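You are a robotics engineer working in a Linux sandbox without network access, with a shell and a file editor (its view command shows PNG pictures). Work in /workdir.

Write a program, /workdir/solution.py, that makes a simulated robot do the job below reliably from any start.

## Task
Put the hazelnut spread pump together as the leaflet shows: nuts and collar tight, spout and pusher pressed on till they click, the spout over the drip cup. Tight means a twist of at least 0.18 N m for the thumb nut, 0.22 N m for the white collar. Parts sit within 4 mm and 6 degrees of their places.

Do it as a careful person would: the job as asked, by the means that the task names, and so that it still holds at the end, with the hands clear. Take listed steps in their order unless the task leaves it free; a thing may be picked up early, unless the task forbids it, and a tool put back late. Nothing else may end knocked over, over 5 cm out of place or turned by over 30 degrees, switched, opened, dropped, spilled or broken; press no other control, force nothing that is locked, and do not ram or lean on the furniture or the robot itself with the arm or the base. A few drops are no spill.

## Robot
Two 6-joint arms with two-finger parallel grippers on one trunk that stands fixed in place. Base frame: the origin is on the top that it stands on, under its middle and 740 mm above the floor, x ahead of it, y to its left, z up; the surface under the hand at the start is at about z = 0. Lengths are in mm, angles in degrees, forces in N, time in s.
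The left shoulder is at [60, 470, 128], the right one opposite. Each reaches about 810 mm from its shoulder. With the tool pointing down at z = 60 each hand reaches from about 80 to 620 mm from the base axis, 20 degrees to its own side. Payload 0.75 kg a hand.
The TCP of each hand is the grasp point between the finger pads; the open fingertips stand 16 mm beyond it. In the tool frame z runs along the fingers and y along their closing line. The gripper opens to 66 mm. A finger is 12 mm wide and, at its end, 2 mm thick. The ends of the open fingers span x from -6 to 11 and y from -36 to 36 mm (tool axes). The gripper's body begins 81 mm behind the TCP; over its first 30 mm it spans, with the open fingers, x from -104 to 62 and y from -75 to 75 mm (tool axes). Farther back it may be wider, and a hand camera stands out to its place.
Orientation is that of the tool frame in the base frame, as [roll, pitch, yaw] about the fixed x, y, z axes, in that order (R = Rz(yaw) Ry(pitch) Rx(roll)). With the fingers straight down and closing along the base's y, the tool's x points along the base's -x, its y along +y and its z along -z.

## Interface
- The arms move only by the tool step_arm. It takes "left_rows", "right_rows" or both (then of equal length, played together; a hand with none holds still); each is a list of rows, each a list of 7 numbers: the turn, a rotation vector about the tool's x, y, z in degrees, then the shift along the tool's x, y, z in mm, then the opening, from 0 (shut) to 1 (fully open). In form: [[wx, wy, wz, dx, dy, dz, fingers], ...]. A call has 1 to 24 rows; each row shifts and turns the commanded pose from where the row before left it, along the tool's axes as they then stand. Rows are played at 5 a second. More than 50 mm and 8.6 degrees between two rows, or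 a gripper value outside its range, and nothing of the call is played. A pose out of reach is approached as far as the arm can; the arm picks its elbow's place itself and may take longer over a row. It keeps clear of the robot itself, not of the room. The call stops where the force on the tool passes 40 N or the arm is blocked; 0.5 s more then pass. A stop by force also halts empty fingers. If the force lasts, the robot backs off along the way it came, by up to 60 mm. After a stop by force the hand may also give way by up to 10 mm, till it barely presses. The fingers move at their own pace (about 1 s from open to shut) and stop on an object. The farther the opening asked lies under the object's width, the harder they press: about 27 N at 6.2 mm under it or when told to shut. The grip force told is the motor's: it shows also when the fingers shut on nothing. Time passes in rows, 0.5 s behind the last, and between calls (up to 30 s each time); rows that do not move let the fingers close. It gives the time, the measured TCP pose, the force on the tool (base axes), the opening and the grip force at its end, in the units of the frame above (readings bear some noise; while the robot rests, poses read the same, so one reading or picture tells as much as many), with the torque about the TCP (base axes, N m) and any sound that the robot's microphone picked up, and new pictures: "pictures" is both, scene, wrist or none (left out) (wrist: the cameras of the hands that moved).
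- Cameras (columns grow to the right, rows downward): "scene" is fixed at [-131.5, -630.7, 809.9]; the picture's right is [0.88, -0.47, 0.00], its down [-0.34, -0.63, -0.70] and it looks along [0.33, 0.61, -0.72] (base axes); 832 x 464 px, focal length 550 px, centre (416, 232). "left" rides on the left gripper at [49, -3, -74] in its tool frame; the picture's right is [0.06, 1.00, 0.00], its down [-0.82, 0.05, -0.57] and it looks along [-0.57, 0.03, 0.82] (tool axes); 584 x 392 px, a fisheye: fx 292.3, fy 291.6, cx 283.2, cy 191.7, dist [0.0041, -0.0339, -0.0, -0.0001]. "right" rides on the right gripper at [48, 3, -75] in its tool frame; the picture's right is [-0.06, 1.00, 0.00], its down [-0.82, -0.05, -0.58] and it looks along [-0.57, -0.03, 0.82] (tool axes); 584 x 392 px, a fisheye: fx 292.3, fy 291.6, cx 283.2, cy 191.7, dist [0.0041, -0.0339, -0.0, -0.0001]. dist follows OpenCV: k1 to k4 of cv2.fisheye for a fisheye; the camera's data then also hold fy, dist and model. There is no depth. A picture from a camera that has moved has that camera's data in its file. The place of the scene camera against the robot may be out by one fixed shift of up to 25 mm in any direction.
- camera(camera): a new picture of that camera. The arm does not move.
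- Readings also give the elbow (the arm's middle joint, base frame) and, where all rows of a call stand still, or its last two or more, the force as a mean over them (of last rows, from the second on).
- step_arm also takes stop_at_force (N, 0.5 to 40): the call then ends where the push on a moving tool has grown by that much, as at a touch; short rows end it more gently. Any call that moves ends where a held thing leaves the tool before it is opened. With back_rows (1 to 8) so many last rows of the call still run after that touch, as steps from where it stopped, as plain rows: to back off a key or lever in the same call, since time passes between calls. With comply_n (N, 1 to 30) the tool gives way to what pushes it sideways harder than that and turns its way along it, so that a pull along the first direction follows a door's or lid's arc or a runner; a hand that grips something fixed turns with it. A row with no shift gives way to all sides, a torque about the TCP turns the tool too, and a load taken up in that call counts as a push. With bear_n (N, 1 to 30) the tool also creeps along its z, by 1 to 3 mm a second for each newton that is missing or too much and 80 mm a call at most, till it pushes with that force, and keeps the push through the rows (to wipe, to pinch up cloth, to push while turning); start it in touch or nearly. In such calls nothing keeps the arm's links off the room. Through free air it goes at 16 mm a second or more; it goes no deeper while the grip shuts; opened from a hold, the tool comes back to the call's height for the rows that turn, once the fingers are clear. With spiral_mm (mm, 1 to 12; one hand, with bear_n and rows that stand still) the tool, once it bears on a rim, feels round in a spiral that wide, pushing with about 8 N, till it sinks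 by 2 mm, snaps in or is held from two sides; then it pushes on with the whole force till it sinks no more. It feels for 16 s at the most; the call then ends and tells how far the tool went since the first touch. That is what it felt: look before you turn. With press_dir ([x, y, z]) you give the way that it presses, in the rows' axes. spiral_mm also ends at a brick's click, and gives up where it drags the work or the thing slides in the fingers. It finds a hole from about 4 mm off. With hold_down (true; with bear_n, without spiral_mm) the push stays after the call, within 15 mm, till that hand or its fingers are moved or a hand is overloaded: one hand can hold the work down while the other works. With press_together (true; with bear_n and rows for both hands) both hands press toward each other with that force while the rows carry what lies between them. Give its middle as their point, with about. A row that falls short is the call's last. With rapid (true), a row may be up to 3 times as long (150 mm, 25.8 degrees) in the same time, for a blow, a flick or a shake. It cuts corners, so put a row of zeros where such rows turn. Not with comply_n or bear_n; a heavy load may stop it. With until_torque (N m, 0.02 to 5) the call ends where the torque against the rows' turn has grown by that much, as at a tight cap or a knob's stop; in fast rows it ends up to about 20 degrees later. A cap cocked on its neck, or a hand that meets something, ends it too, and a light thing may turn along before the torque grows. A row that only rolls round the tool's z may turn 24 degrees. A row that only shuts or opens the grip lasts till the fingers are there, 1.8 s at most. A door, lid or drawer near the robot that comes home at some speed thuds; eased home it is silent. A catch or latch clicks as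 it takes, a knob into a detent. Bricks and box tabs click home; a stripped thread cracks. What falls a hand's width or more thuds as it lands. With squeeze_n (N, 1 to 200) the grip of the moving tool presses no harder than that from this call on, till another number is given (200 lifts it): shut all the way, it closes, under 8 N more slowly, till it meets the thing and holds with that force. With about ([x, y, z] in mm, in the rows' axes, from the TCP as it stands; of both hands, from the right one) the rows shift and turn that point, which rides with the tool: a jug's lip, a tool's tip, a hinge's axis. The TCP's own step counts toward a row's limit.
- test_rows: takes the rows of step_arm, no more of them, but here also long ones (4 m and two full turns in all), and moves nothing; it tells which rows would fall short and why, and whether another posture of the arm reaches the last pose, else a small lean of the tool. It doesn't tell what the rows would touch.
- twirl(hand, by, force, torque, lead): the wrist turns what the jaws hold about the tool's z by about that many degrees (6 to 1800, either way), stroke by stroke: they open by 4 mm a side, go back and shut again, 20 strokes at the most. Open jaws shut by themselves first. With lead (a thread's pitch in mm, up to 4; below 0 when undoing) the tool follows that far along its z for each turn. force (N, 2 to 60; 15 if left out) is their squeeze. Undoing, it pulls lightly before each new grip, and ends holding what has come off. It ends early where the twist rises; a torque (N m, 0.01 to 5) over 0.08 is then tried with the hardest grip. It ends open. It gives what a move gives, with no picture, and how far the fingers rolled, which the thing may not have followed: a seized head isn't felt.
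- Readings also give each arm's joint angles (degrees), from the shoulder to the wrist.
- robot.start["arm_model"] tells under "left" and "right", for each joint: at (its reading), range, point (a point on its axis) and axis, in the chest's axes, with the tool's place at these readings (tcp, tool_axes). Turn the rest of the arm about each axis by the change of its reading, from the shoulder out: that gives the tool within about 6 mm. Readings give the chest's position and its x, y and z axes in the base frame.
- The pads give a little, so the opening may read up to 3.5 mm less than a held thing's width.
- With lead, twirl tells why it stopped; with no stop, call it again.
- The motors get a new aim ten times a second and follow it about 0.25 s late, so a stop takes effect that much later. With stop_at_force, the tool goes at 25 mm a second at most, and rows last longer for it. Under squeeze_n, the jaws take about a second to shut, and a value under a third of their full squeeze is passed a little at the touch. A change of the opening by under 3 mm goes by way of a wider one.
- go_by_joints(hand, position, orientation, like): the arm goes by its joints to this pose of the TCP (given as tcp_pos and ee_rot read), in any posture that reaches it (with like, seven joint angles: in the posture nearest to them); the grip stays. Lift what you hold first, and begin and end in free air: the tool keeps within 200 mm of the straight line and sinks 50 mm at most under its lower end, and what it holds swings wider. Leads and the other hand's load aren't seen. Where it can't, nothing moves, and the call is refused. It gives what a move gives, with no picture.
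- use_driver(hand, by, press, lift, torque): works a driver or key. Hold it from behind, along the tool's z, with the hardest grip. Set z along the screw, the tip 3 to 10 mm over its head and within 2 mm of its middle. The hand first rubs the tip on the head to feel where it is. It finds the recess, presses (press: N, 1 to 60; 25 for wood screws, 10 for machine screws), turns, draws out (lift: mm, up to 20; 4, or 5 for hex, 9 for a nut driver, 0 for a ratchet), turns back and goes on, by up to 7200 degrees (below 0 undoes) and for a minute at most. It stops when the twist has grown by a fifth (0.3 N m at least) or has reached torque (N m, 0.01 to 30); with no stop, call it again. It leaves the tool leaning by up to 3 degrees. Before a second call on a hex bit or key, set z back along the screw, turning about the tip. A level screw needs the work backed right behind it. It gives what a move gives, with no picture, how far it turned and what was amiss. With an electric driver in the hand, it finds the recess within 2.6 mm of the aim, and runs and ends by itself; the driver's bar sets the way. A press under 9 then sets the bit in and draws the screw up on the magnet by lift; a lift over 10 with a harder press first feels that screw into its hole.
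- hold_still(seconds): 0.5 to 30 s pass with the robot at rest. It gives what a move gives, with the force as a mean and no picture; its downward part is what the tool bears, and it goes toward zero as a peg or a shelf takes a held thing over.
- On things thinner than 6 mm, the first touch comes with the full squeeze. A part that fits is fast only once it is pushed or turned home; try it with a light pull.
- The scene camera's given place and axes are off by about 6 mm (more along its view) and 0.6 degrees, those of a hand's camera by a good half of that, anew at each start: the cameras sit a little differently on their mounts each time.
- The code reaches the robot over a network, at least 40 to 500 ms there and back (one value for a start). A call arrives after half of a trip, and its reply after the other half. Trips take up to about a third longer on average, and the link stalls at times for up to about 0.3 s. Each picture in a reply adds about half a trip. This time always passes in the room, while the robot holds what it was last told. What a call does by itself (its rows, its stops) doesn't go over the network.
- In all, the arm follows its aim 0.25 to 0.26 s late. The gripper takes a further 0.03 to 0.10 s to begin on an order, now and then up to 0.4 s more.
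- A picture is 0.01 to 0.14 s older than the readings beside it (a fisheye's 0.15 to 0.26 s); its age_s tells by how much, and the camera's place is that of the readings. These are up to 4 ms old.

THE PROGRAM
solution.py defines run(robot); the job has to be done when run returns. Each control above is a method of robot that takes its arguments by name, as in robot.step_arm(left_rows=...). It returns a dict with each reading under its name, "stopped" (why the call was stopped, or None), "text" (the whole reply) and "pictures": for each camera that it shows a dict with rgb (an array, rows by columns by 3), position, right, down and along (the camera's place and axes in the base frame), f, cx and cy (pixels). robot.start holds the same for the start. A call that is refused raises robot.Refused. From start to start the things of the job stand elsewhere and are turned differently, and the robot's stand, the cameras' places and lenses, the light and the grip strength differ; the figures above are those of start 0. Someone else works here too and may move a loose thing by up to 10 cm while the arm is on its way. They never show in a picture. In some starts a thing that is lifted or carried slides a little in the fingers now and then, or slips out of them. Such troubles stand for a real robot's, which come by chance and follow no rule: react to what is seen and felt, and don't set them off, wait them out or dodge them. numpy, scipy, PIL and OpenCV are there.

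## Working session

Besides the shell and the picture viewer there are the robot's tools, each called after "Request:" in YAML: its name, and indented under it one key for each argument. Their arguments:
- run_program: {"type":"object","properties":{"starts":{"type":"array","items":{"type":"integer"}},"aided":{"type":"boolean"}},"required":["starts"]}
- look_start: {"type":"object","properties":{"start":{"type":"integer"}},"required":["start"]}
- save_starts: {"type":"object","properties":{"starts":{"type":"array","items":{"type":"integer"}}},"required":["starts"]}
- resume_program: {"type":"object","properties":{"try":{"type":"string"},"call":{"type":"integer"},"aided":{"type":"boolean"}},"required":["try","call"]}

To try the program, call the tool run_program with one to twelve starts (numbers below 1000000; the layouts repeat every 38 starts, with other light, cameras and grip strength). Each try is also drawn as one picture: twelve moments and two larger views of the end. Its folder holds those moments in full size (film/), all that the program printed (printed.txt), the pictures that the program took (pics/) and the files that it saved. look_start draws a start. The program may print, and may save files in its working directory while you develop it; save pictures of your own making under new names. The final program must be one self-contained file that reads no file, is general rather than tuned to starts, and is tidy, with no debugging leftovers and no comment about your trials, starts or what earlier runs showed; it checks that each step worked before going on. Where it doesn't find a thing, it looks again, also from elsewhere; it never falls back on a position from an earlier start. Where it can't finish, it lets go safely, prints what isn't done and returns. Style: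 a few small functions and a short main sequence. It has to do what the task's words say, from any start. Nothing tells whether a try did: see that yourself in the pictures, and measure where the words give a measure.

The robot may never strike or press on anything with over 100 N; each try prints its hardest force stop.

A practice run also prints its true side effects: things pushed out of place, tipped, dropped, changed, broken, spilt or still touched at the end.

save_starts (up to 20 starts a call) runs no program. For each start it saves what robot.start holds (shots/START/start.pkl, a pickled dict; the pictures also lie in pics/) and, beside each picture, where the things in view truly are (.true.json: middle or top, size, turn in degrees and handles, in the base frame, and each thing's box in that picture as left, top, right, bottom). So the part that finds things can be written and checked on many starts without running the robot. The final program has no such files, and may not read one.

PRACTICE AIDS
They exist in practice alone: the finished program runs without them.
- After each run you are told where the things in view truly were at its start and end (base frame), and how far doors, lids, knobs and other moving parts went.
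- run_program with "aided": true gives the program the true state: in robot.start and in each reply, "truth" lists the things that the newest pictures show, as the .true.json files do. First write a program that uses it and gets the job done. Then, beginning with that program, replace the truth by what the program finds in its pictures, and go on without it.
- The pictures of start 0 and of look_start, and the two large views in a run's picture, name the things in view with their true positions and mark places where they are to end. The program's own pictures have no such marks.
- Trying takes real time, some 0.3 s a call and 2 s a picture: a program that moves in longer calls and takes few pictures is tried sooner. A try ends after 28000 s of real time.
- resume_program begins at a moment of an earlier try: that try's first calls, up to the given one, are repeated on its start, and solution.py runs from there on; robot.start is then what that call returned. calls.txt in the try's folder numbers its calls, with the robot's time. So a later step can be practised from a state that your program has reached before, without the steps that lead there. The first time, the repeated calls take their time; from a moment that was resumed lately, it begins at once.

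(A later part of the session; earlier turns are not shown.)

```bash
cd /workdir; for s in 0 168 225 173 21 22; do echo "=== $s"; grep -v "found\|    lower" runs/041_start$s/log.txt | cut -c1-230; done
```

```text
=== 0
saved survey.pkl at call 58
[58 83] == drip cup 2.95 left (array([ 27.2,   3.2, 129.4,  -2.1,  49.6, -34.9]), 310.4455605666254) (array([ 66.1,  34.7,  77.4,  -2.1,  70.1, -21.1]), 507.1129308002241) lean 0.0
[58 83] view 25 45
[65 121] <1>   pump 0.54 [ 0.1  0.1 -0.2  0.1 -0.1 -0.6]  | mine-true [ 1.5 -2.6 -1.2] t0.2/0
[65 121] <2>   pump 0.54 [ 0.1  0.1 -0.2  0.1 -0.1 -0.6]  | mine-true [ 1.5 -2.6 -1.2] t0.2/0
[69 127] <3>   on table 0.43 [ 0.8 -0.1 -0.2] | mine-true [ 4.5 -2.8 -0.3] t0.0/0
[69 127]       settle 0 [ 1.7  0.4 56.8] [-1.6 -2.4  0.6] [-0.2 -0.   0.  -0.1  0.3 -0.1] 0.27
[70 130]       settle 1 [ 0.7 -0.7  8.7] [-0.4 -0.8  0. ] [-0.1 -0.1 -0.  -0.1  0.3 -0.1] 0.96
[71 131]       settle 2 [ 0.4 -0.6  1.9] [-0.3 -0.7  0. ] [-0.2  0.  -0.1  0.1  0.1 -0.3] 0.76
[71 131] settled 2 0.68 1.93 [-0.3 -0.7  0. ]
[72 131] <4>   on table 0.49 [-0.  -0.4 -1.1] | mine-true [ 4.5 -3.2 -1.4] t0.0/0
[72 131]       settle 0 [ 0.5 -0.4  3. ] [-0.3 -0.7 -0.4] [-0.2  0.  -0.1  0.1  0.1 -0.3] 0.76
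[72 131] settled 0 0.62 3.05 [-0.3 -0.7 -0.4]
[75 134] <5>   load [0.55, 0.57, 0.55] 2.0 kept [ 0.2  0.4 -0.5  0.2 -0.9  0. ] | mine-true [ 5.  -3.1  0.1] t0.6/2
[79 141] <6>   load [0.52, 0.61, 0.6] 2.0 kept [ 0.   0.3 -0.1  0.1  0.1  0. ] | mine [   0.8 -100.8   65.1] t2.4 true [  -0.7 -101.3   64. ] t3 y179 [53.0, 76.0]
[79 141] <7>   over 0.54 [-0.  -0.   0.1  0.3  0.6  0.5] | mine [   0.4 -101.5   64.6] t2.4 true [  -0.7 -101.3   64. ] t3 y179 [53.0, 76.0]
[79 141] FORCED 1
[79 141]       settle 0 [ 8.6 -0.1 39.7] [-1.1 -2.2 -0.2] [-0.1 -0.1  0.4 -0.2  0.2  0.1] 0.11
[80 143]       settle 1 [ 0.6 -0.1  6.2] [ 0.4 -0.5  0.1] [-0.2  0.1  0.4 -0.1  0.  -0.1] -0.12
[81 144]       settle 2 [ 0.7 -0.6  1.9] [ 0.4 -0.5  0.1] [-0.2  0.2  0.2 -0.2  0.  -0.2] 0.1
[82 145]       settle 3 [ 0.5 -1.  -0.3] [ 0.4 -0.5  0.1] [-0.2  0.3  0.1 -0.2 -0.1 -0.2] -0.34
[83 146]       settle 4 [-2.   0.7 -3.2] [0.7 0.3 0.2] [ 0.   0.6  0.1 -0.2  0.2 -0.1] -2.92
[84 148]       settle 5 [-1.  -0.5  5.1] [ 0.4 -0.4 -0.2] [-0.   2.7  0.2  0.   0.2 -0.1] -8.19
[85 149]       settle 6 [ 0.7 -2.1  5.6] [ 0.  -0.9 -0.2] [-0.   0.5 -0.1  0.   0.1  0.1] -0.74
[86 150]       settle 7 [-0.  -0.9  0.2] [ 0.2 -0.5  0.1] [-0.   0.6  0.   0.1 -0.  -0.1] -1.18
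[86 150] settled 7 0.88 0.22 [ 0.2 -0.5  0.1]
[91 155] <8>   load [0.42, 0.57, 0.58] 2.0 SLIP [ 0.7  0.2  0.  -0.  -1.1 -2.4] | mine [  -0.8 -110.7   21.8] t0.6 true [  -1.6 -109.2   19. ] t2 y179 [9.0, 30.0]
[95 159] <9>   pump 0.51 [-0.2 -0.1  0.5 -0.9 -0.1  0.1] drip:0.32 | mine [  -1.9 -104.2   15.6] t0.4 true [  -1.6 -109.2   18. ] t5 y179 [7.0, 30.0]
[96 159] <10>   pump 0.5 [ 0.   0.   0.  -0.1 -0.  -0.1] drip:0.29 | mine [  -0.5 -104.2   15.5] t0.2 true [  -1.6 -109.2   18. ] t5 y179 [7.0, 30.0]
[96 159] <11>   cup [-0.5 -7.5] | mine [  -0.5 -110.5   15.9] t0.1 true [  -1.6 -109.2   18. ] t5 y179 [7.0, 30.0]
[100 164] <12>   on table 0.61 [-0.  -0.   0.4] | mine [  -0.5 -110.5   15.9] t0.0 true [  -1.6 -109.2   18. ] t5 y179 [7.0, 30.0]
[100 164]       settle 0 [-1.2 -3.  64.6] [-0.9 -2.5 -0.2] [ 0.3  0.3 -0.  -0.1  0.2  0.4] 0.64
[101 166]       settle 1 [1.2 0.9 8.4] [-0.3 -0.6  0.2] [ 0.1  0.2  0.1  0.   0.2 -0.1] 0.14
[102 168]       settle 2 [1.5 0.1 3. ] [-0.3 -0.6  0.1] [ 0.1  0.3 -0.1 -0.2  0.3 -0.1] 0.31
[103 169]       settle 3 [0.9 0.  1.7] [-0.1 -0.6 -0.1] [ 0.1  0.3 -0.2 -0.3  0.5  0.1] 1.72
[103 169] settled 3 0.88 1.72 [-0.1 -0.6 -0.1]
[104 169] <13>   on table 0.51 [ 0.  -0.1  0.2] | mine [  -0.5 -110.5   15.9] t0.0 true [  -1.6 -109.2   18. ] t5 y179 [7.0, 29.0]
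[104 169]       settle 0 [0.9 0.1 1.5] [-0.1 -0.6 -0. ] [ 0.1  0.3 -0.2 -0.3  0.5  0.1] 1.72
[104 169] settled 0 0.86 1.51 [-0.1 -0.6 -0. ]
[107 172] <14>   load [0.54, 0.64, 0.61] 1.8 SLIP [-0.1  1.1  0.4 -0.6  0.1 -0.7] | mine [  -2.  -112.6   76.1] t0.9 true [  -3.8 -111.    78. ] t3 y179 [68.0, 89.0]
[107 172] TROUBLE the drip cup has not gone into its tray
[112 180] <15>   load [0.51, 0.54, 0.54] 1.8 kept [-0.1 -0.2 -0.4 -0.2  0.  -0.1] | mine-true [ 4.  -4.1 -1.1] t3.1/4
[112 180]       settle 0 [ 4.  -4.2 40.4] [-1.7 -2.6 -0.3] [ 0.4  0.1 -0.4 -0.1  0.5  0.4] 0.41
[113 182]       settle 1 [-0.4  1.4  7.6] [-0.4 -0.4  0. ] [ 0.2  0.1 -0.2  0.   0.4  0.1] 0.59
[114 184]       settle 2 [0.7 1.  3.1] [-0.5 -0.5 -0. ] [ 0.2 -0.  -0.2 -0.3  0.5  0.4] 0.67
[115 185]       settle 3 [-0.3 -0.4 -0.1] [-0.1 -0.5  0.1] [ 0.1  0.2 -0.3 -0.   0.5  0.2] 0.88
[115 185] settled 3 0.44 -0.12 [-0.1 -0.5  0.1]
[182 271] == drip cup 3.28 left (array([ 18.4,   1.6, 131.6,  -2.1,  49. ,  46.5]), 300.4055735396202) (array([  64.8,   42.9,   62.4,   -2.1,   76.9, -112.4]), 546.0629284576031) lean 0.0
[182 271] view 45 0
[189 290] <16>   pump 0.67 [-0.1 -0.1  0.3 -1.1 -0.  -1.3]  | mine-true [ 1.2 -1.3 -1.7] t0.2/0
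[189 290] <17>   pump 0.67 [-0.1 -0.1  0.3 -1.1 -0.  -1.3]  | mine-true [ 1.2 -1.3 -1.7] t0.2/0
[194 302] <18>   on table 0.44 [ 1.4  0.9 -0.4] | mine-true [ 5.4 -1.8 -0.5] t0.0/0
[194 302]       settle 0 [ 1.5 -1.9 55.8] [ 2.2 -2.  -0. ] [ 0.1  0.1  0.  -0.1  0.2  0.4] 0.43
[195 304]       settle 1 [ 1.3 -0.3  9.1] [ 0.5 -0.7  0.3] [ 0.1  0.1 -0.3 -0.2  0.3  0.1] 0.62
[196 305]       settle 2 [-0.1  0.4  2.8] [ 0.3 -0.6  0. ] [ 0.1 -0.1 -0.1 -0.3  0.1  0.1] 0.81
[197 306]       settle 3 [-0.6  1.1  0.1] [ 0.3 -0.1  0.1] [-0.2  0.1 -0.1  0.1  0.3 -0.5] -0.24
[198 308]       settle 4 [-0.7  1.1 -0.1] [ 0.3 -0.1  0.1] [-0.3  0.2 -0.1 -0.   0.5 -0.6] -1.07
[199 309]       settle 5 [-0.8  0.9 -0.4] [ 0.3 -0.  -0.3] [-0.3  0.2 -0.1 -0.3  0.6 -0.1] -0.76
[199 309] settled 5 1.24 -0.4 [ 0.3 -0.  -0.3]
[200 309] <19>   on table 0.36 [ 0.2 -0.2 -0.4] | mine-true [ 5.5 -2.1 -1. ] t0.0/0
[200 309]       settle 0 [-0.9  1.2  0. ] [ 0.3 -0.  -0.2] [-0.3  0.2 -0.1 -0.3  0.6 -0.1] -0.76
[200 309] settled 0 1.51 0.05 [ 0.3 -0.  -0.2]
[203 312] <20>   load [0.24, 0.57, 0.56] 1.7 SLIP [-0.1 -0.1 -0.3 -1.   1.4  0.9] | mine-true [ 4.8 -0.2 -0.4] t1.0/2
[208 323] <21>   load [0.59, 0.66, 0.66] 1.7 kept [-0.1  0.2 -0.1  0.3  0.   0. ] | mine [   2.1 -101.    61.7] t2.9 true [   0.4 -100.4   61. ] t5 y0 [48.0, 73.0]
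[208 323] <22>   over 0.54 [ 0.   0.  -0.  -0.1 -0.1 -0.1] | mine [   2.2 -100.9   61.8] t2.9 true [   0.4 -100.4   61. ] t5 y0 [48.0, 73.0]
[208 323]       settle 0 [ 2.5 -2.3 36.9] [-2.7  1.  -0.6] [-0.2  0.2  0.5  0.2 -0.2  0.2] -0.14
[209 325]       settle 1 [ 0.4 -0.4  9.5] [-0.5  0.4  0.2] [-0.1  0.2  0.2 -0.2  0.1  0.2] -0.41
[210 326]       settle 2 [-0.2  0.2  3.8] [-0.4  0.3  0.3] [-0.1  0.1  0.3 -0.2  0.1  0.1] -0.08
[211 327]       settle 3 [-0.1 -0.3 -0.3] [-0.4  0.3  0.2] [-0.   0.3  0.2 -0.1  0.  -0. ] 0.04
[211 327] settled 3 0.35 -0.26 [-0.4  0.3  0.2]
[216 333]    feel 0 3 [0.3 0.3 0. ]
[219 341] <23>   load [0.38, 0.54, 0.47] 2.3 SLIP [ 1.5  0.6 -0.1  1.   0.3 -1.8] | mine [   1.2 -101.7   17.6] t1.4 true [  -0.8 -102.3   16. ] t0 y-1 [7.0, 25.0]
[223 345] <24>   pump 0.58 [ 0.1  0.2  0.2 -0.4  0.6  2.4] drip:0.66 | mine [   1.9 -102.7   15.9] t1.7 true [  -0.8 -102.3   16. ] t0 y-1 [7.0, 25.0]
[224 345] <25>   pump 0.6 [-0.1 -0.   0.  -0.1 -0.1 -0. ] drip:0.69 | mine [   1.9 -102.6   15.8] t1.7 true [  -0.8 -102.3   16. ] t0 y-1 [7.0, 25.0]
[224 345] <26>   cup [0.5 4. ] | mine [  0.5 -99.   15.9] t0.1 true [  -0.8 -102.3   16. ] t0 y-1 [7.0, 25.0]
saved step0.pkl at call 224
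=== 168
saved survey.pkl at call 59
[59 93] == drip cup 2.69 left (array([ -3.7,  12. , 117.1,  -0.4,  51.1,  23.5]), 363.47893029621116) (array([44.7, 42.3, 63.9, -0.4, 74. , 45.8]), 542.0464390627765) lean 0.0
[59 93] view 45 0
[66 134] <1>   pump 0.62 [-0.6 -0.1  0.2  0.6 -0.5 -0.6]  | mine-true [-4.7 -2.8 -0.7] t0.6/0
[66 134] <2>   pump 0.62 [-0.6 -0.1  0.2  0.6 -0.5 -0.6]  | mine-true [-4.7 -2.8 -0.7] t0.6/0
[70 142] <3>   on table 0.39 [0.3 0.6 0.1] | mine-true [-1.5 -1.8 -0. ] t0.0/0
[70 142]       settle 0 [ 2.4 -0.9 58.7] [ 1.1 -2.8  0.5] [ 0.1 -0.   0.2 -0.1  0.   0.2] 0.47
[71 145]       settle 1 [1.8 0.7 9.1] [ 0.2 -0.5  0.1] [-0.   0.2 -0.5  0.   0.6 -0.2] 0.58
[72 146]       settle 2 [-0.3  0.3  2.1] [ 0.1 -0.2 -0.2] [ 0.   0.2 -0.2 -0.1  0.2  0.1] 0.33
[73 148]       settle 3 [-0.2  0.4  0.2] [ 0.1 -0.2 -0.2] [-0.   0.2 -0.2 -0.2  0.3  0.3] 0.84
[73 148] settled 3 0.43 0.16 [ 0.1 -0.2 -0.2]
[74 148] <4>   on table 0.32 [ 0.1 -0.   0.2] | mine-true [-1.4 -1.8  0.2] t0.0/0
[74 148]       settle 0 [-0.2  0.4 -0. ] [ 0.1 -0.2 -0.1] [-0.   0.2 -0.2 -0.2  0.3  0.3] 0.84
[74 148] settled 0 0.48 -0.04 [ 0.1 -0.2 -0.1]
[77 151] <5>   load [0.35, 0.53, 0.53] 2.1 SLIP [-0.8  0.5 -0.1 -0.5  1.4  1.2] | mine-true [-1.6 -1.3  0.1] t0.6/3
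[81 159] <6>   load [0.47, 0.53, 0.53] 2.1 kept [-0.2 -0.2 -0.1 -0.1 -0.   0. ] | mine [  -0.4 -107.    66.6] t3.0 true [  -0.8 -106.    67. ] t3 y1 [56.0, 78.0]
[81 159] <7>   over 0.57 [-0.  -0.   0.   0.1 -0.1 -0. ] | mine [  -0.5 -106.9   66.6] t3.0 true [  -0.8 -106.    67. ] t3 y1 [56.0, 78.0]
[81 159] FORCED 1
[81 159]       settle 0 [-3.4 -0.8 41.7] [ 1.6 -1.9 -0.2] [-0.2  0.3 -0.2  0.1  0.6 -0.1] 0.03
[82 162]       settle 1 [-4.   0.   3.1] [-0.2 -0.2  0.2] [ 0.1  0.5  0.4  0.   0.4 -0.1] -2.87
[83 163]       settle 2 [-1.4 -0.7  0.1] [ 0.  -0.3 -0. ] [ 0.1  0.7  0.2  0.3  0.4 -0.2] -2.9
[84 164]       settle 3 [ 1.  -0.7  0.1] [-0.  -0.9  0.1] [ 0.1  0.7  0.2  0.1  0.1 -0.3] -1.86
[85 166]       settle 4 [ 1.2 -0.6 -0.1] [-0.  -0.9 -0.1] [ 0.   0.7  0.2  0.  -0.2 -0.2] -2.1
[86 167]       settle 5 [ 0.9 -0.2 -0.3] [-0.1 -0.8 -0.2] [ 0.   0.7  0.3 -0.1 -0.3 -0.1] -2.53
[87 168]       settle 6 [ 0.8 -0.2 -0.8] [-0.2 -0.7 -0.2] [ 0.   0.9  0.1 -0.2 -0.3  0. ] -2.29
[87 168] settled 6 0.86 -0.77 [-0.2 -0.7 -0.2]
[94 176] <8>   load [0.27, 0.49, 0.49] 2.2 SLIP [ 0.8 -1.7  0.1 -0.2  0.1 -1.4] | mine [  -0.4 -111.2   19.8] t3.4 true [  -0.7 -110.    19. ] t2 y1 [9.0, 29.0]
[98 181] <9>   pump 0.39 [ 0.5  0.2 -0.  -0.1  1.   2.5] drip:0.32 | mine [   0.6 -101.1   17.1] t0.7 true [  -0.7 -110.    18. ] t5 y1 [7.0, 30.0]
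[99 181] <10>   pump 0.42 [-0.   0.  -0.  -0.1 -0.  -0.5] drip:0.35 | mine [   0.5 -100.7   17.3] t1.1 true [  -0.7 -110.    18. ] t5 y1 [7.0, 30.0]
[99 181] <11>   cup [ 2.5 -6. ] | mine [   2.5 -109.    15.9] t0.2 true [  -0.7 -110.    18. ] t5 y1 [7.0, 30.0]
[103 187] <12>   on table 0.36 [ 1.6  0.7 -1.2] | mine [   2.5 -109.    15.9] t0.0 true [  -0.7 -110.    18. ] t5 y1 [7.0, 30.0]
[103 187]       settle 0 [-3.2 -0.1 54.2] [ 0.8 -1.3 -0.5] [ 0.2  1.1  1.2 -0.2 -0.5  0.6] -1.68
[104 190]       settle 1 [ 2.2 -3.2 16.7] [ 0.7 -1.1  0.4] [ 0.3  0.6 -0.2 -0.2  0.4  0.3] -0.86
[105 191]       settle 2 [-0.5  0.   5.2] [ 0.3 -0.7  0.3] [ 0.2  0.1  0.7 -0.  -0.5 -0.1] -0.14
[106 192]       settle 3 [-0.3  0.4  2.3] [ 0.2 -0.6  0.2] [ 0.2  0.   0.7 -0.  -0.4 -0.3] 0.4
[107 194]       settle 4 [-0.3  0.4  2.1] [ 0.2 -0.6  0.1] [ 0.2 -0.1  0.7 -0.  -0.1 -0.3] 1.44
[108 195]       settle 5 [-0.2  0.3  2.1] [ 0.2 -0.6  0.1] [ 0.2 -0.3  0.6 -0.1  0.2 -0.3] 2.45
[109 196]       settle 6 [0.1 0.1 2. ] [ 0.3 -0.6  0.1] [ 0.2 -0.4  0.4 -0.   0.4 -0.4] 4.81
[110 198]       settle 7 [ 0.3 -0.2  2. ] [ 0.4 -0.7  0.1] [ 0.2 -0.6  0.3 -0.1  0.5 -0.5] 6.98
[111 199]       settle 8 [ 0.8 -0.5  1.9] [ 0.5 -0.7 -0. ] [ 0.2 -0.7  0.1 -0.   0.7 -0.5] 9.18
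[111 199] settled 8 0.97 1.94 [ 0.5 -0.7 -0. ]
[112 199] <13>   on table 0.33 [-0.  -0.1 -0. ] | mine [   2.5 -109.    15.9] t0.0 true [  -1.7 -111.    18. ] t5 y0 [7.0, 30.0]
[112 199]       settle 0 [ 0.9 -0.5  2. ] [ 0.5 -0.7  0. ] [ 0.2 -0.7  0.1 -0.   0.7 -0.5] 9.18
[112 199] settled 0 1.0 1.97 [ 0.5 -0.7  0. ]
[115 203] <14>   load [0.18, 0.42, 0.52] 2.0 SLIP [ 0.8 -5.1 -0.  -2.  -0.2 -0.6] | mine [  -0.8 -110.9   72.7] t4.8 true [  -0.7 -111.    73. ] t5 y1 [61.0, 85.0]
[115 203] TROUBLE the drip cup has not gone into its tray
[120 212] <15>   load [0.51, 0.54, 0.49] 2.0 kept [-0.1  0.3  0.1 -0.   0.  -0. ] | mine-true [-1.7 -1.6 -0.2] t2.7/3
[120 212]       settle 0 [ 5.1 -0.7 41.6] [ 0.8 -2.6  0.2] [ 0.3  0.2 -0.2 -0.3  0.2  0.6] 0.2
[121 215]       settle 1 [-1.6 -0.8  7.9] [ 0.3 -0.8  0.2] [ 0.3 -0.1  0.4 -0.  -0.3  0.1] 0.42
[122 216]       settle 2 [-1.  -0.3  1.3] [ 0.1 -0.5  0. ] [ 0.3  0.   0.4 -0.1 -0.3  0.1] 0.27
[122 216] settled 2 1.05 1.34 [ 0.1 -0.5  0. ]
[191 317] == drip cup 3.63 left (array([ -3.8,  16.5, 110.4,   9.2,  50.6, -72. ]), 391.08802748560976) (array([ 43.4,  47.9,  53.8,   5.7,  73.2, -47.2]), 563.9249284634698) lean 8.0
[191 317] view 85 0
[198 335] <16>   pump 0.6 [ 0.2 -0.2  0.   0.4 -0.2  1.3]  | mine-true [-4.3 -3.1  0.7] t0.3/0
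[198 335] <17>   pump 0.6 [ 0.2 -0.2  0.   0.4 -0.2  1.3]  | mine-true [-4.3 -3.1  0.7] t0.3/0
[202 343] <18>   on table 0.39 [-0.5 -1.6 -0.2] | mine-true [-1.8 -4.2 -0.3] t0.0/0
[202 343]       settle 0 [ 2.8  1.1 62.8] [-2.6 -0.9  1. ] [ 0.2 -0.1 -0.1 -0.3  0.5  0.3] 0.51
[203 346]       settle 1 [1.2 0.4 7. ] [-0.7 -0.7 -0.1] [-0.   0.1 -0.1  0.2  0.2 -0.1] 0.45
[204 347]       settle 2 [0.1 0.3 1.5] [-0.5 -0.5 -0.2] [ 0.   0.1  0.  -0.   0.   0.2] 0.9
[204 347] settled 2 0.3 1.45 [-0.5 -0.5 -0.2]
[205 347] <19>   on table 0.02 [0.  0.  0.1] | mine-true [ 52.2 -22.2  -0.2] t0.0/0
[207 349] <20>   on table 0.07 [8.2 8.3 0.1] | mine-true [ 60.4 -13.9  -0.1] t0.0/0
[207 349] TROUBLE the drip cup is not where it was
[267 440] == drip cup 3.73 left (array([   4.2,    8.4,  122.4,   -0.4,   49.4, -148.2]), 340.97919087744214) (array([44.7, 42.3, 63.9, -0.4, 74. , 45.7]), 542.1024956682486) lean 0.0
[267 440] view 45 0
[274 460] <21>   pump 0.67 [ 0.1  0.1  0.   0.9 -0.9  0.3]  | mine-true [-3.5 -2.3 -0.3] t0.1/0
[274 460] <22>   pump 0.67 [ 0.1  0.1  0.   0.9 -0.9  0.3]  | mine-true [-3.5 -2.3 -0.3] t0.1/0
[279 472] <23>   on table 0.43 [-1.7  1.1 -0.1] | mine-true [-3.6 -1.2 -0.2] t0.0/0
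[279 472]       settle 0 [ 5.  -1.  58.8] [-1.6  2.6 -0.1] [-0.1  0.  -0.1  0.   0.2  0. ] 0.28
[280 475]       settle 1 [-0.7 -0.5  8.3] [-0.2  0.4  0.1] [ 0.   0.  -0.1  0.   0.5  0. ] 0.76
[281 477]       settle 2 [-0.6 -0.5  2.1] [-0.2  0.4  0.2] [ 0.   0.1 -0.1  0.2  0.5 -0.2] 0.69
[282 478]       settle 3 [ 0.2 -0.4  0.5] [-0.5  0.9  0.2] [-0.  -0.2  0.2  0.3  0.  -0.4] 0.85
[282 478] settled 3 0.47 0.52 [-0.5  0.9  0.2]
[283 478] <24>   on table 0.4 [-0.3 -0.1 -0.5] | mine-true [-3.9 -1.3 -0.7] t0.0/0
[283 478]       settle 0 [ 0.4 -0.4  1. ] [-0.5  0.9  0.3] [-0.  -0.2  0.2  0.3  0.  -0.4] 0.85
[283 478] settled 0 0.55 1.0 [-0.5  0.9  0.3]
[286 481] <25>   load [0.25, 0.52, 0.53] 2.0 SLIP [ 0.1 -2.7  0.8 -1.3 -0.2  3.3] | mine-true [-5.3 -1.2 -2. ] t2.0/4
[291 494] <26>   load [0.41, 0.52, 0.45] 2.0 kept [-0.1 -0.1 -0.5 -0.1  0.1  0. ] | mine [  -2.2 -105.3   57.3] t1.8 true [  -0.8 -104.    59. ] t3 y-179 [48.0, 71.0]
[291 494] <27>   over 0.55 [ 0.  -0.  -0.   0.2  0.2 -0. ] | mine [  -2.3 -105.5   57.3] t1.8 true [  -0.8 -104.    59. ] t3 y-179 [48.0, 71.0]
[291 494]       settle 0 [ 2.8 -2.5 32.4] [ 1.2 -1.3 -0.7] [-0.   1.4 -0.4  0.1  0.4  0.2] -1.48
[292 496]       settle 1 [ 0.3 -0.2  9. ] [ 0.6 -0.7 -0.1] [-0.   0.5 -0.1  0.1  0.   0.3] 0.12
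[293 497]       settle 2 [-0.  -0.2  3.6] [ 0.6 -0.7 -0. ] [ 0.   0.2  0.3  0.1 -0.4  0.2] -0.02
< truncated lines 162-322 >
...7
[340 684] settled 0 1.12 0.21 [ 0.8 -0.1  0.2]
[343 688] <31>   load [0.24, 0.51, 0.46] 2.1 SLIP [-0.1 -2.3  1.2  1.3 -1.   0.7] | mine-true [-0.8  0.9  0.3] t2.4/3
[348 699] <32>   load [0.4, 0.45, 0.44] 2.1 kept [-0.3  0.1  0.2  0.1 -0.  -0.1] | mine [   3.1 -101.4   59.7] t2.6 true [   1.1 -101.6   60. ] t4 y0 [49.0, 71.0]
[348 699] <33>   over 0.47 [-0.  -0.   0.1  0.3 -0.2  0.2] | mine [   2.7 -101.3   59.5] t2.6 true [   1.1 -101.6   60. ] t4 y0 [49.0, 71.0]
[348 699]       settle 0 [ 2.1 -3.1 34.6] [-0.8 -2.7 -0. ] [-0.1  0.2  0.   0.   0.1  0.2] 0.06
[349 702]       settle 1 [-0.1 -0.2  8.6] [-0.1 -0.7  0.1] [-0.1  0.1  0.   0.1  0.1  0.1] 0.15
[350 704]       settle 2 [ 0.  -0.5  3.2] [-0.1 -0.7  0.1] [-0.1  0.1 -0.1  0.1  0.1  0.1] 0.5
[351 705]       settle 3 [-0.2  0.4  0.2] [-0.1 -0.6  0.1] [-0.1  0.1  0.1  0.1 -0.   0. ] -0.06
[351 705] settled 3 0.41 0.17 [-0.1 -0.6  0.1]
[356 713]    feel 0 3 [-0.2  1.8  0. ]
[360 723] <34>   load [0.37, 0.44, 0.54] 2.2 kept [ 0.   0.2 -0.4  0.2 -0.4  0. ] | mine [  -1.  -102.2   13.6] t0.7 true [  -2.1 -103.2   16. ] t0 y0 [7.0, 25.0]
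[364 729] <35>   pump 0.57 [-0.  -0.2  0.5 -0.5  0.   0.4] drip:0.47 | mine [  -2.9 -102.7   15.9] t0.7 true [  -2.  -102.2   16. ] t0 y0 [7.0, 25.0]
[365 729] <36>   pump 0.58 [-0.   0.1  0.  -0.3 -0.  -0.3] drip:0.47 | mine [  -3.  -102.2   16.4] t0.4 true [  -2.  -102.2   16. ] t0 y0 [7.0, 25.0]
[365 729] <37>   cup [-3.5  0.5] | mine [  -3.5 -102.5   15.9] t0.2 true [  -2.  -102.2   16. ] t0 y0 [7.0, 25.0]
saved step0.pkl at call 365
=== 21
saved survey.pkl at call 58
[59 99]     ask 161.68 -17.84 -41.14 every row is in reach
[60 99]     ask 162.47 -23.61 -40.9 every row is in reach
[61 99]     ask 163.06 -17.96 40.72 every row is in reach
[61 99] == drip cup 7.06 left (array([-22.1,  -5.2, 144.7, -12.2,  61.6, 160. ]), 240.8958514756675) (array([ 71.3,   9.5, 123.3,  12.1,  23.4, -21.9]), 340.3199746986132) lean 24.0
[61 99] view 45 45
[68 144] <1>   pump 0.53 [ 0.4  0.4  0.5 -2.1  0.5  0.4]  | mine-true [-1.7 -0.6 -0.4] t0.6/0
[68 144] <2>   pump 0.53 [ 0.4  0.4  0.5 -2.1  0.5  0.4]  | mine-true [-1.7 -0.6 -0.4] t0.6/0
[73 158] <3>   on table 0.41 [-1.4  0.5 -0.8] | mine-true [-1.2 -0.5 -0.9] t0.0/0
[73 158]       settle 0 [ 5.2  0.3 49.7] [ 1.3  3.2 -0.8] [ 0.1 -0.3  0.1  0.2 -0.2 -0.1] 1.05
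[74 161]       settle 1 [ 0.7 -0.   8.4] [0.5 0.5 0.2] [ 0.2 -0.2 -0.   0.2 -0.  -0.2] 1.54
[75 162]       settle 2 [ 0.5 -0.2  2.7] [0.4 0.5 0.1] [ 0.2 -0.4 -0.   0.3 -0.1 -0.3] 1.31
[76 163]       settle 3 [-0.2  0.6  1.1] [ 0.4  0.3 -0.4] [ 0.  -0.4 -0.1  0.2  0.   0. ] 1.75
[76 163] settled 3 0.58 1.05 [ 0.4  0.3 -0.4]
[77 163] <4>   on table 0.4 [0.2 0.4 0.8] | mine-true [-1.1 -0.1 -0.1] t0.0/0
[77 163]       settle 0 [-0.   0.1  0.2] [0.7 0.3 0.2] [ 0.  -0.4 -0.1  0.2  0.   0. ] 1.75
[77 163] settled 0 0.11 0.21 [0.7 0.3 0.2]
[80 167] <5>   load [0.07, 0.09, 0.13] 4.5 kept [ 0.   0.1  0.2 -0.1 -0.  -0. ] | mine-true [-5.2 -3.6 10.3] t1.8/43
[80 167] TROUBLE the drip cup does not sit in the fingers
[85 176] <6>   load [0.09, 0.18, 0.19] 2.0 kept [ 0.  -0.  -0.3  0.   0.   0. ] | mine-true [-3.5 -2.2  5.4] t3.4/40
[85 176]       settle 0 [ 5.8  1.9 30.5] [ 1.5  3.  -0.8] [ 0.1 -0.  -0.1  0.  -0.1 -0.1] 0.56
[86 179]       settle 1 [ 3.8  1.7 11. ] [ 0.9  1.4 -0.1] [ 0.1 -0.7 -0.5 -0.   0.  -0.2] 12.9
[151 284]     ask 188.48 -0.0 -63.96 every row is in reach
[151 284] == drip cup 4.25 left (array([-22.2, -16. , 151.1,   0.2,  44. ,  63.7]), 209.6193618123435) (array([  69.1,   15.7,  109.8,    0.2,   53.7, -104.2]), 396.7177979316982) lean 0.0
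[151 284] view 45 0
[158 304] <7>   pump 0.66 [ 0.4  0.   0.5 -1.7 -0.4 -0.4]  | mine-true [-2.5 -0.6 -1.2] t0.4/0
[158 304] <8>   pump 0.66 [ 0.4  0.   0.5 -1.7 -0.4 -0.4]  | mine-true [-2.5 -0.6 -1.2] t0.4/0
[163 318] <9>   on table 0.54 [-0.5  1.4 -0.5] | mine-true [-0.4  0.6 -0.6] t0.0/0
[163 318]       settle 0 [ 3.  -0.9 52.2] [ 2.8 -1.4  0.4] [ 0.1 -0.4  0.  -0.   0.4 -0.1] 0.96
[164 321]       settle 1 [1.8 0.8 8. ] [ 0.7 -0.6 -0.4] [ 0.2 -0.2 -0.1 -0.1  0.1  0.5] 1.99
[165 323]       settle 2 [ 0.1 -0.7  2.1] [ 0.5 -0.3  0.1] [ 0.3 -0.3  0.   0.1  0.   0.1] 1.93
[166 324]       settle 3 [-0.4 -0.2 -0.5] [ 0.5 -0.3  0.1] [ 0.1 -0.2  0.1  0.3 -0.1 -0.3] 1.84
[166 324] settled 3 0.39 -0.51 [ 0.5 -0.3  0.1]
[167 324] <10>   on table 0.37 [ 0.   0.  -0.1] | mine-true [-0.4  0.7 -0.7] t0.0/0
[167 324]       settle 0 [-0.4 -0.1 -0.4] [ 0.5 -0.3  0. ] [ 0.1 -0.2  0.1  0.3 -0.1 -0.3] 1.84
[167 324] settled 0 0.4 -0.41 [ 0.5 -0.3  0. ]
[170 328] <11>   load [0.34, 0.57, 0.56] 2.0 SLIP [ 2.  -0.4 -0.6 -1.1 -0.6  2. ] | mine-true [-1.3  0.8 -1.9] t3.6/5
[175 341] <12>   load [0.45, 0.52, 0.52] 2.0 kept [-0.7  0.  -0.2 -0.  -0.  -0.1] | mine [   3.2 -101.1   62. ] t3.6 true [   2.2 -100.7   62. ] t2 y0 [52.0, 72.0]
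[175 341] <13>   over 0.53 [-0.   0.  -0.  -0.2 -0.   0. ] | mine [   3.5 -101.1   62. ] t3.6 true [   2.2 -100.7   62. ] t2 y0 [52.0, 72.0]
[175 341] FORCED 1
[175 341]       settle 0 [ 9.2 -2.9 37.2] [-3.4  0.9 -0.5] [ 0.   0.  -0.1 -0.3  0.5  0.4] 0.26
[176 344]       settle 1 [ 1.7 -0.7  7.9] [-0.8 -0.3 -0.1] [-0.2  0.1 -0.2 -0.2  0.2  0.3] 0.51
[177 346]       settle 2 [-0.2 -0.   2.5] [-0.6 -0.4  0.1] [-0.1 -0.  -0.  -0.2  0.1  0.3] 0.62
[178 347]       settle 3 [-0.5  0.6 -0.6] [-0.3 -0.4  0.1] [-0.1  0.1 -0.  -0.2  0.2  0.3] 0.18
[179 348]       settle 4 [-0.8  0.7 -0.9] [-0.3 -0.5  0.2] [-0.1  0.1  0.  -0.   0.3  0. ] -0.07
[180 350]       settle 5 [-0.6  0.9 -2.1] [-0.1 -0.5  0.2] [-0.1  0.3 -0.   0.   0.5 -0.1] -1.34
[181 351]       settle 6 [-0.  -0.9 -2.4] [-0.7 -0.3  0.2] [-0.1  0.3  0.1  0.  -0.1 -0.2] -0.69
[182 352]       settle 7 [-0.4  0.7 -2.8] [-0.3 -0.4 -0.2] [-0.1  0.3  0.2  0.   0.1  0.1] -2.42
[183 354]       settle 8 [ 0.3 -0.5  6.8] [-1.3 -0.1 -0.2] [-0.1  2.3  0.5  0.  -0.2  0.3] -9.26
[184 355]       settle 9 [ 0.1 -0.8  6.1] [-1.1  0.1  0.1] [ 0.   0.3  0.3 -0.1  0.2  0.3] -3.24
[185 357]       settle 10 [ 0.7 -2.1  4.9] [-1.3  0.1  0.2] [-0.1  0.   0.1  0.   0.1 -0. ] -0.3
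[186 358]       settle 11 [ 0.3 -2.2  2.1] [-1.1  0.1  0.2] [ 0.   0.   0.  -0.  -0.1 -0.1] 0.53
[187 359]       settle 12 [ 0.1 -0.9  0.2] [-0.8  0.  -0.2] [ 0.  -0.   0.1  0.1 -0.2  0.1] 0.17
[187 359] settled 12 0.89 0.18 [-0.8  0.  -0.2]
[192 365] <14>   load [0.38, 0.52, 0.51] 2.0 kept [ 0.2 -0.1 -0.2  0.2 -0.2  0.1] | mine [   0.8 -109.4   18.6] t0.8 true [   0.2 -109.6   20. ] t0 y-1 [11.0, 29.0]
[196 370] <15>   pump 0.51 [-0.2 -0.1  0.   0.3  0.3 -0.3] drip:0.34 | mine [   0.  -102.3   16.6] t0.9 true [   0.2 -109.6   18. ] t5 y0 [7.0, 29.0]
[197 370] <16>   pump 0.52 [-0.   0.   0.  -0.4 -0.1 -0.6] drip:0.34 | mine [  -0.  -104.1   16.2] t1.0 true [   0.2 -109.6   18. ] t5 y0 [7.0, 29.0]
[197 370] <17>   cup [-1. -4.] | mine [  -1.  -107.    15.9] t0.2 true [   0.2 -109.6   18. ] t5 y0 [7.0, 29.0]
saved step0.pkl at call 197
=== 22
saved survey.pkl at call 58
[58 89] == drip cup 6.76 left (array([  -8.6,   16.7,  116.8,   45.9,   46. , -102.2]), 365.1789156989726) (array([ 44.8,  52.4,  50.4,  27.8,  57. , -54. ]), 570.445939381506) lean 32.0
[58 89] view 105 15
[65 130] <1>   pump 0.57 [ 0.3 -0.5  0.   1.  -0.5  2. ]  | mine-true [3.3 4.  1.3] t0.5/0
[65 130] <2>   pump 0.57 [ 0.3 -0.5  0.   1.  -0.5  2. ]  | mine-true [3.3 4.  1.3] t0.5/0
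[68 137]       settle 0 [ 4.   0.3 31.4] [-2.3 -0.6  1.5] [ 0.2  0.3 -0.4 -0.6  0.3  0.6] 1.01
[69 139]       settle 1 [-1.6 -0.9  8.9] [-0.6 -0.2  0.2] [ 0.2 -0.  -0.1 -0.3  0.3  0.3] 0.82
[69 139] settled 1 1.86 8.85 [-0.6 -0.2  0.2]
[70 139] <3>   on table 0.57 [-0.5 -0.4 -0.3] | mine-true [-0.6  5.2 -0.4] t0.0/0
[70 139]       settle 0 [-1.1 -0.5 39.2] [-0.8 -0.2 -0. ] [ 0.2 -0.  -0.1 -0.3  0.3  0.3] 0.82
[71 142]       settle 1 [0.1 1.  7.7] [-0.8 -0.3 -0. ] [-0.1  0.   0.   0.1  0.3 -0.2] 1.04
[72 143]       settle 2 [0.1 1.  3. ] [-0.8 -0.2  0. ] [-0.1 -0.1  0.1 -0.1  0.2 -0.1] 1.23
[73 144]       settle 3 [-0.1  0.9  1. ] [-0.7 -0.2 -0.1] [-0.1 -0.2  0.1 -0.2  0.2  0. ] 0.86
[73 144] settled 3 0.86 1.0 [-0.7 -0.2 -0.1]
[74 144] <4>   on table 0.41 [ 0.1 -0.5  0.2] | mine-true [-0.5  4.7 -0.2] t0.0/0
[74 144]       settle 0 [-0.2  1.3  0.8] [-0.7 -0.2 -0.1] [-0.1 -0.2  0.1 -0.2  0.2  0. ] 0.86
[74 144] settled 0 1.32 0.8 [-0.7 -0.2 -0.1]
[77 148] <5>   load [0.18, 0.46, 0.47] 1.8 SLIP [-0.7 -1.7  1.5 -2.6  0.3  2.9] | mine-true [-0.   1.7 -0.5] t2.8/4
[81 156] <6>   load [0.43, 0.49, 0.49] 1.8 kept [-0.  -0.2  0.1  0.1 -0.   0. ] | mine [  -1.4 -105.    67.8] t2.0 true [   1.2 -106.    68. ] t4 y2 [57.0, 80.0]
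[81 156] <7>   over 0.54 [-0.   0.  -0.   0.2 -0.1  0.2] | mine [  -1.5 -104.9   67.5] t2.0 true [   1.2 -106.    68. ] t4 y2 [57.0, 80.0]
[81 156] FORCED 0
[81 156]       settle 0 [ 2.4 -9.1 42.5] [-1.5 -1.6  1.1] [ 0.1  0.8 -0.9 -0.6  0.9  0.4] 0.41
[82 158]       settle 1 [-0.9 -0.8  7.7] [-0.4  0.1  0.3] [ 0.1  0.6 -0.4 -0.3  0.4 -0. ] 0.8
[83 159]       settle 2 [-0.6 -0.4  3.1] [-0.3  0.2 -0.1] [ 0.1  0.7 -0.7 -0.2  0.8  0.2] 0.31
[84 161]       settle 3 [-0.5 -0.3  0.2] [-0.4  0.2 -0.1] [ 0.2  0.7 -0.5 -0.2  0.6  0.2] 0.33
[84 161] settled 3 0.55 0.15 [-0.4  0.2 -0.1]
[89 166] <8>   load [0.3, 0.44, 0.4] 1.9 SLIP [-0.9  0.8 -0.4  0.2  0.5 -1.3] | mine [   6.5 -104.6   16.9] t1.1 true [  10.2 -103.8   18. ] t3 y2 [7.0, 29.0]
[93 170] <9>   pump 0.53 [-0.4  0.3  0.1 -0.6 -0.3 -0.5] drip:0.26 | mine [   0.  -101.9   16.2] t0.2 true [  10.1 -101.8   18. ] t4 y2 [7.0, 30.0]
[93 170] view 125 15
[100 179] <10>   pump 0.48 [-0.1  0.4 -0.  -1.1  0.4  0.2] drip:0.34 | mine [  -0.4 -101.8   16.2] t0.6 true [  10.1 -101.8   18. ] t4 y2 [7.0, 30.0]
[100 179] <11>   pump 0.48 [-0.1  0.4 -0.  -1.1  0.4  0.2] drip:0.30 | mine [  -0.4 -101.8   16.2] t0.6 true [  10.1 -101.8   18. ] t4 y2 [7.0, 30.0]
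[101 179] <12>   pump 0.46 [-0.  -0.1  0.1  0.1  0.4 -0.2] drip:0.30 | mine [  -0.4 -101.6   16.1] t0.3 true [  10.1 -101.8   18. ] t4 y2 [7.0, 30.0]
[101 179] <13>   cup [10. -1.] | mine [  10.  -104.    15.9] t0.3 true [  10.1 -101.8   18. ] t4 y2 [7.0, 30.0]
[104 185]       settle 0 [-1.   0.8 36.7] [-1.4 -1.3  0.9] [ 0.1  0.   1.3 -0.2 -0.3 -0. ] 0.14
[105 187]       settle 1 [ 0.  -0.3  8. ] [-0.4 -0.3 -0. ] [ 0.1  0.3  0.8 -0.2  0.1  0. ] -2.5
[105 187] settled 1 0.35 8.03 [-0.4 -0.3 -0. ]
[106 187] <14>   on table 0.58 [ 1.   0.6 -0. ] | mine [  10.  -104.    15.9] t0.0 true [  10.1 -101.8   18. ] t4 y2 [7.0, 30.0]
[106 187]       settle 0 [-0.8 -1.2 38.4] [-0.5 -0.5  0.2] [ 0.1  0.3  0.8 -0.2  0.1  0. ] -2.5
[107 189]       settle 1 [ 2.  -1.  10.9] [-1.1 -0.6  0.3] [ 0.   0.1  0.6 -0.  -0.2 -0.2] 0.5
[108 191]       settle 2 [0.8 0.3 1.6] [-0.6 -0.  -0. ] [-0.   0.4  0.5 -0.2 -0.2 -0.2] -1.3
[108 191] settled 2 0.88 1.61 [-0.6 -0.  -0. ]
[109 191] <15>   on table 0.28 [-0.2 -0.4 -0.2] | mine [  10.  -104.    15.9] t0.0 true [  10.1 -101.8   18. ] t4 y2 [7.0, 30.0]
[109 191]       settle 0 [1.1 0.4 1.8] [-0.5 -0.   0.1] [-0.   0.4  0.5 -0.2 -0.2 -0.2] -1.3
[109 191] settled 0 1.15 1.77 [-0.5 -0.   0.1]
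[112 194] <16>   load [0.18, 0.2, 0.49] 1.7 SLIP [-0.4  1.4  0.  -4.  -0.1  0.4] | mine [   8.7 -104.2   70.8] t2.0 true [  11.2 -103.8   71. ] t5 y2 [59.0, 84.0]
[112 194] TROUBLE the drip cup has not gone into its tray
[117 204] <17>   load [0.47, 0.5, 0.5] 1.7 kept [ 0.1  0.   0.2 -0.  -0.  -0. ] | mine-true [0.5 2.1 0.8] t2.9/4
[117 204]       settle 0 [ 5.4  0.5 44. ] [-2.2 -0.7  1.9] [ 0.2  0.1 -0.6 -0.6  0.6  0.7] 0.27
[118 207]       settle 1 [-2.2  1.   5.5] [-0.7  0.1  0.2] [ 0.   0.1 -0.  -0.4  0.1 -0.1] 0.74
[119 208]       settle 2 [-1.9  0.5  0.7] [-0.4 -0.3 -0.2] [-0.2  0.2  0.2 -0.1  0.3 -0.4] 0.04
[120 209]       settle 3 [-1.9  0.4 -0.2] [-0.3 -0.3 -0.3] [-0.3  0.2  0.4 -0.   0.3 -0.5] 0.24
[121 210]       settle 4 [-1.8  0.2 -0.9] [-0.3 -0.3 -0.4] [-0.4  0.3  0.5 -0.   0.4 -0.3] -1.1
[122 212]       settle 5 [ 0.3 -0.  -1.4] [-0.8 -0.3  0.1] [-0.2  0.2  0.7  0.1 -0.1 -0.5] -0.78
[122 212] settled 5 0.3 -1.39 [-0.8 -0.3  0.1]
[189 306] == drip cup 6.99 left (array([ 22. ,  28.3,  96.9, -19.6,  81.1, 149.9]), 443.32101598717935) (array([ 44.8,  52.2,  50.7,  27.8,  56.8, -53.9]), 569.8310728346951) lean 32.0
[189 306] view 105 15
[196 329] <18>   pump 0.57 [ 0.3 -0.4 -0.1  0.9 -0.7  2. ]  | mine-true [3.2 4.  1.3] t0.5/0
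[196 329] <19>   pump 0.57 [ 0.3 -0.4 -0.1  0.9 -0.7  2. ]  | mine-true [3.2 4.  1.3] t0.5/0
[200 341]       settle 0 [ 2.5 -2.1 31.1] [ 1.6  2.4 -0.6] [ 0.1 -0.1 -0.1  0.1  0.3 -0.5] 0.44
[201 343]       settle 1 [-0.8  0.7  6.1] [ 0.5  0.3 -0.2] [ 0.1 -0.   0.3  0.1 -0.  -0.1] 0.64
[201 343] settled 1 1.1 6.12 [ 0.5  0.3 -0.2]
[202 343] <20>   on table 0.55 [-2.2  2.6 -0.8] | mine-true [-2.5  7.  -0.9] t0.0/0
[202 343]       settle 0 [ 1.3 -1.8 36.9] [ 0.5  0.3 -0.2] [ 0.1 -0.   0.3  0.1 -0.  -0.1] 0.64
[203 345]       settle 1 [ 0.1 -0.5  6.9] [ 0.2 -0.6  0.1] [ 0.1  0.3 -0.   0.1  0.2 -0.2] -0.23
[204 346]       settle 2 [ 1.1 -0.8  3.2] [ 0.3 -0.4 -0. ] [ 0.1  0.3 -0.2  0.1  0.3 -0.2] 0.32
[205 348]       settle 3 [ 0.4 -0.1  1. ] [ 0.5 -0.4 -0. ] [ 0.2  0.1  0.  -0.  -0.  -0.1] 1.68
[205 348] settled 3 0.42 0.99 [ 0.5 -0.4 -0. ]
[206 348] <21>   on table 0.22 [-0.  -0.1  0.2] | mine-true [-2.5  6.9 -0.7] t0.0/0
[206 348]       settle 0 [0.4 0.1 0.8] [ 0.6 -0.4  0.1] [ 0.2  0.1  0.  -0.  -0.  -0.1] 1.68
[206 348] settled 0 0.43 0.82 [ 0.6 -0.4  0.1]
[209 351] <22>   load [0.38, 0.41, 0.39] 1.7 kept [-0.3 -0.2 -0.2 -0.1  1.1  0.1] | mine-true [-2.3  6.7 -0.2] t0.3/2
[214 363] <23>   load [0.36, 0.44, 0.49] 1.7 kept [-0.1  0.2  0.1 -0.1 -0.  -0. ] | mine [   0.9 -105.3   64.6] t1.6 true [   2.2 -105.    64. ] t4 y179 [53.0, 75.0]
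[214 363] <24>   over 0.55 [-0.   0.  -0.  -0.1  0.1  0.3] | mine [   1.1 -105.4   64.3] t1.6 true [   2.2 -105.    64. ] t4 y179 [53.0, 75.0]
[214 363]       settle 0 [ 2.9  0.6 39.4] [-1.4 -0.8  1.2] [-0.1  0.8 -0.3 -0.5  0.8  0. ] -0.28
[215 366]       settle 1 [ 1.  -0.9 11.3] [-0.6 -0.7  0.1] [-0.2  0.7 -0.7 -0.4  0.9 -0. ] 0.52
[216 367]       settle 2 [-0.   0.2  1.5] [-0.7 -0.7 -0.4] [-0.2  0.3  0.6 -0.  -0.2 -0.1] 0.05
[217 368]       settle 3 [-0.7  1.1 -3.9] [-0.3 -0.1 -0.4] [-0.2  0.6  0.6 -0.2 -0.   0.1] -3.73
[218 370]       settle 4 [0.3 0.3 0.1] [-0.3 -0.2  0.2] [-0.2  3.4  0.1 -0.2  0.3 -0.2] -8.54
[218 370] settled 4 0.42 0.12 [-0.3 -0.2  0.2]
[224 377]    feel 0 3 [ 0.1  0.6 -0. ]
[228 387] <25>   load [0.32, 0.38, 0.41] 1.7 kept [-0.5  0.  -0.2 -0.1  0.5  0.1] | mine [  -2.  -104.1   16.2] t0.7 true [   0.2 -103.    17. ] t1 y-180 [7.0, 27.0]
[232 391] <26>   pump 0.62 [-0.4  0.4  0.2 -0.6 -0.6 -0.2] drip:0.67 | mine [   0.7 -102.2   15.9] t0.6 true [   0.2 -103.    16. ] t0 y-179 [7.0, 25.0]
[233 391] <27>   pump 0.61 [ 0.   0.   0.1 -0.1  0.  -0.2] drip:0.67 | mine [   0.6 -102.2   15.9] t0.7 true [   0.2 -103.    16. ] t0 y-179 [7.0, 25.0]
[233 391] <28>   cup [0.  0.5] | mine [   0.  -102.5   15.9] t0.1 true [   0.2 -103.    16. ] t0 y-179 [7.0, 25.0]
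saved step0.pkl at call 233
```

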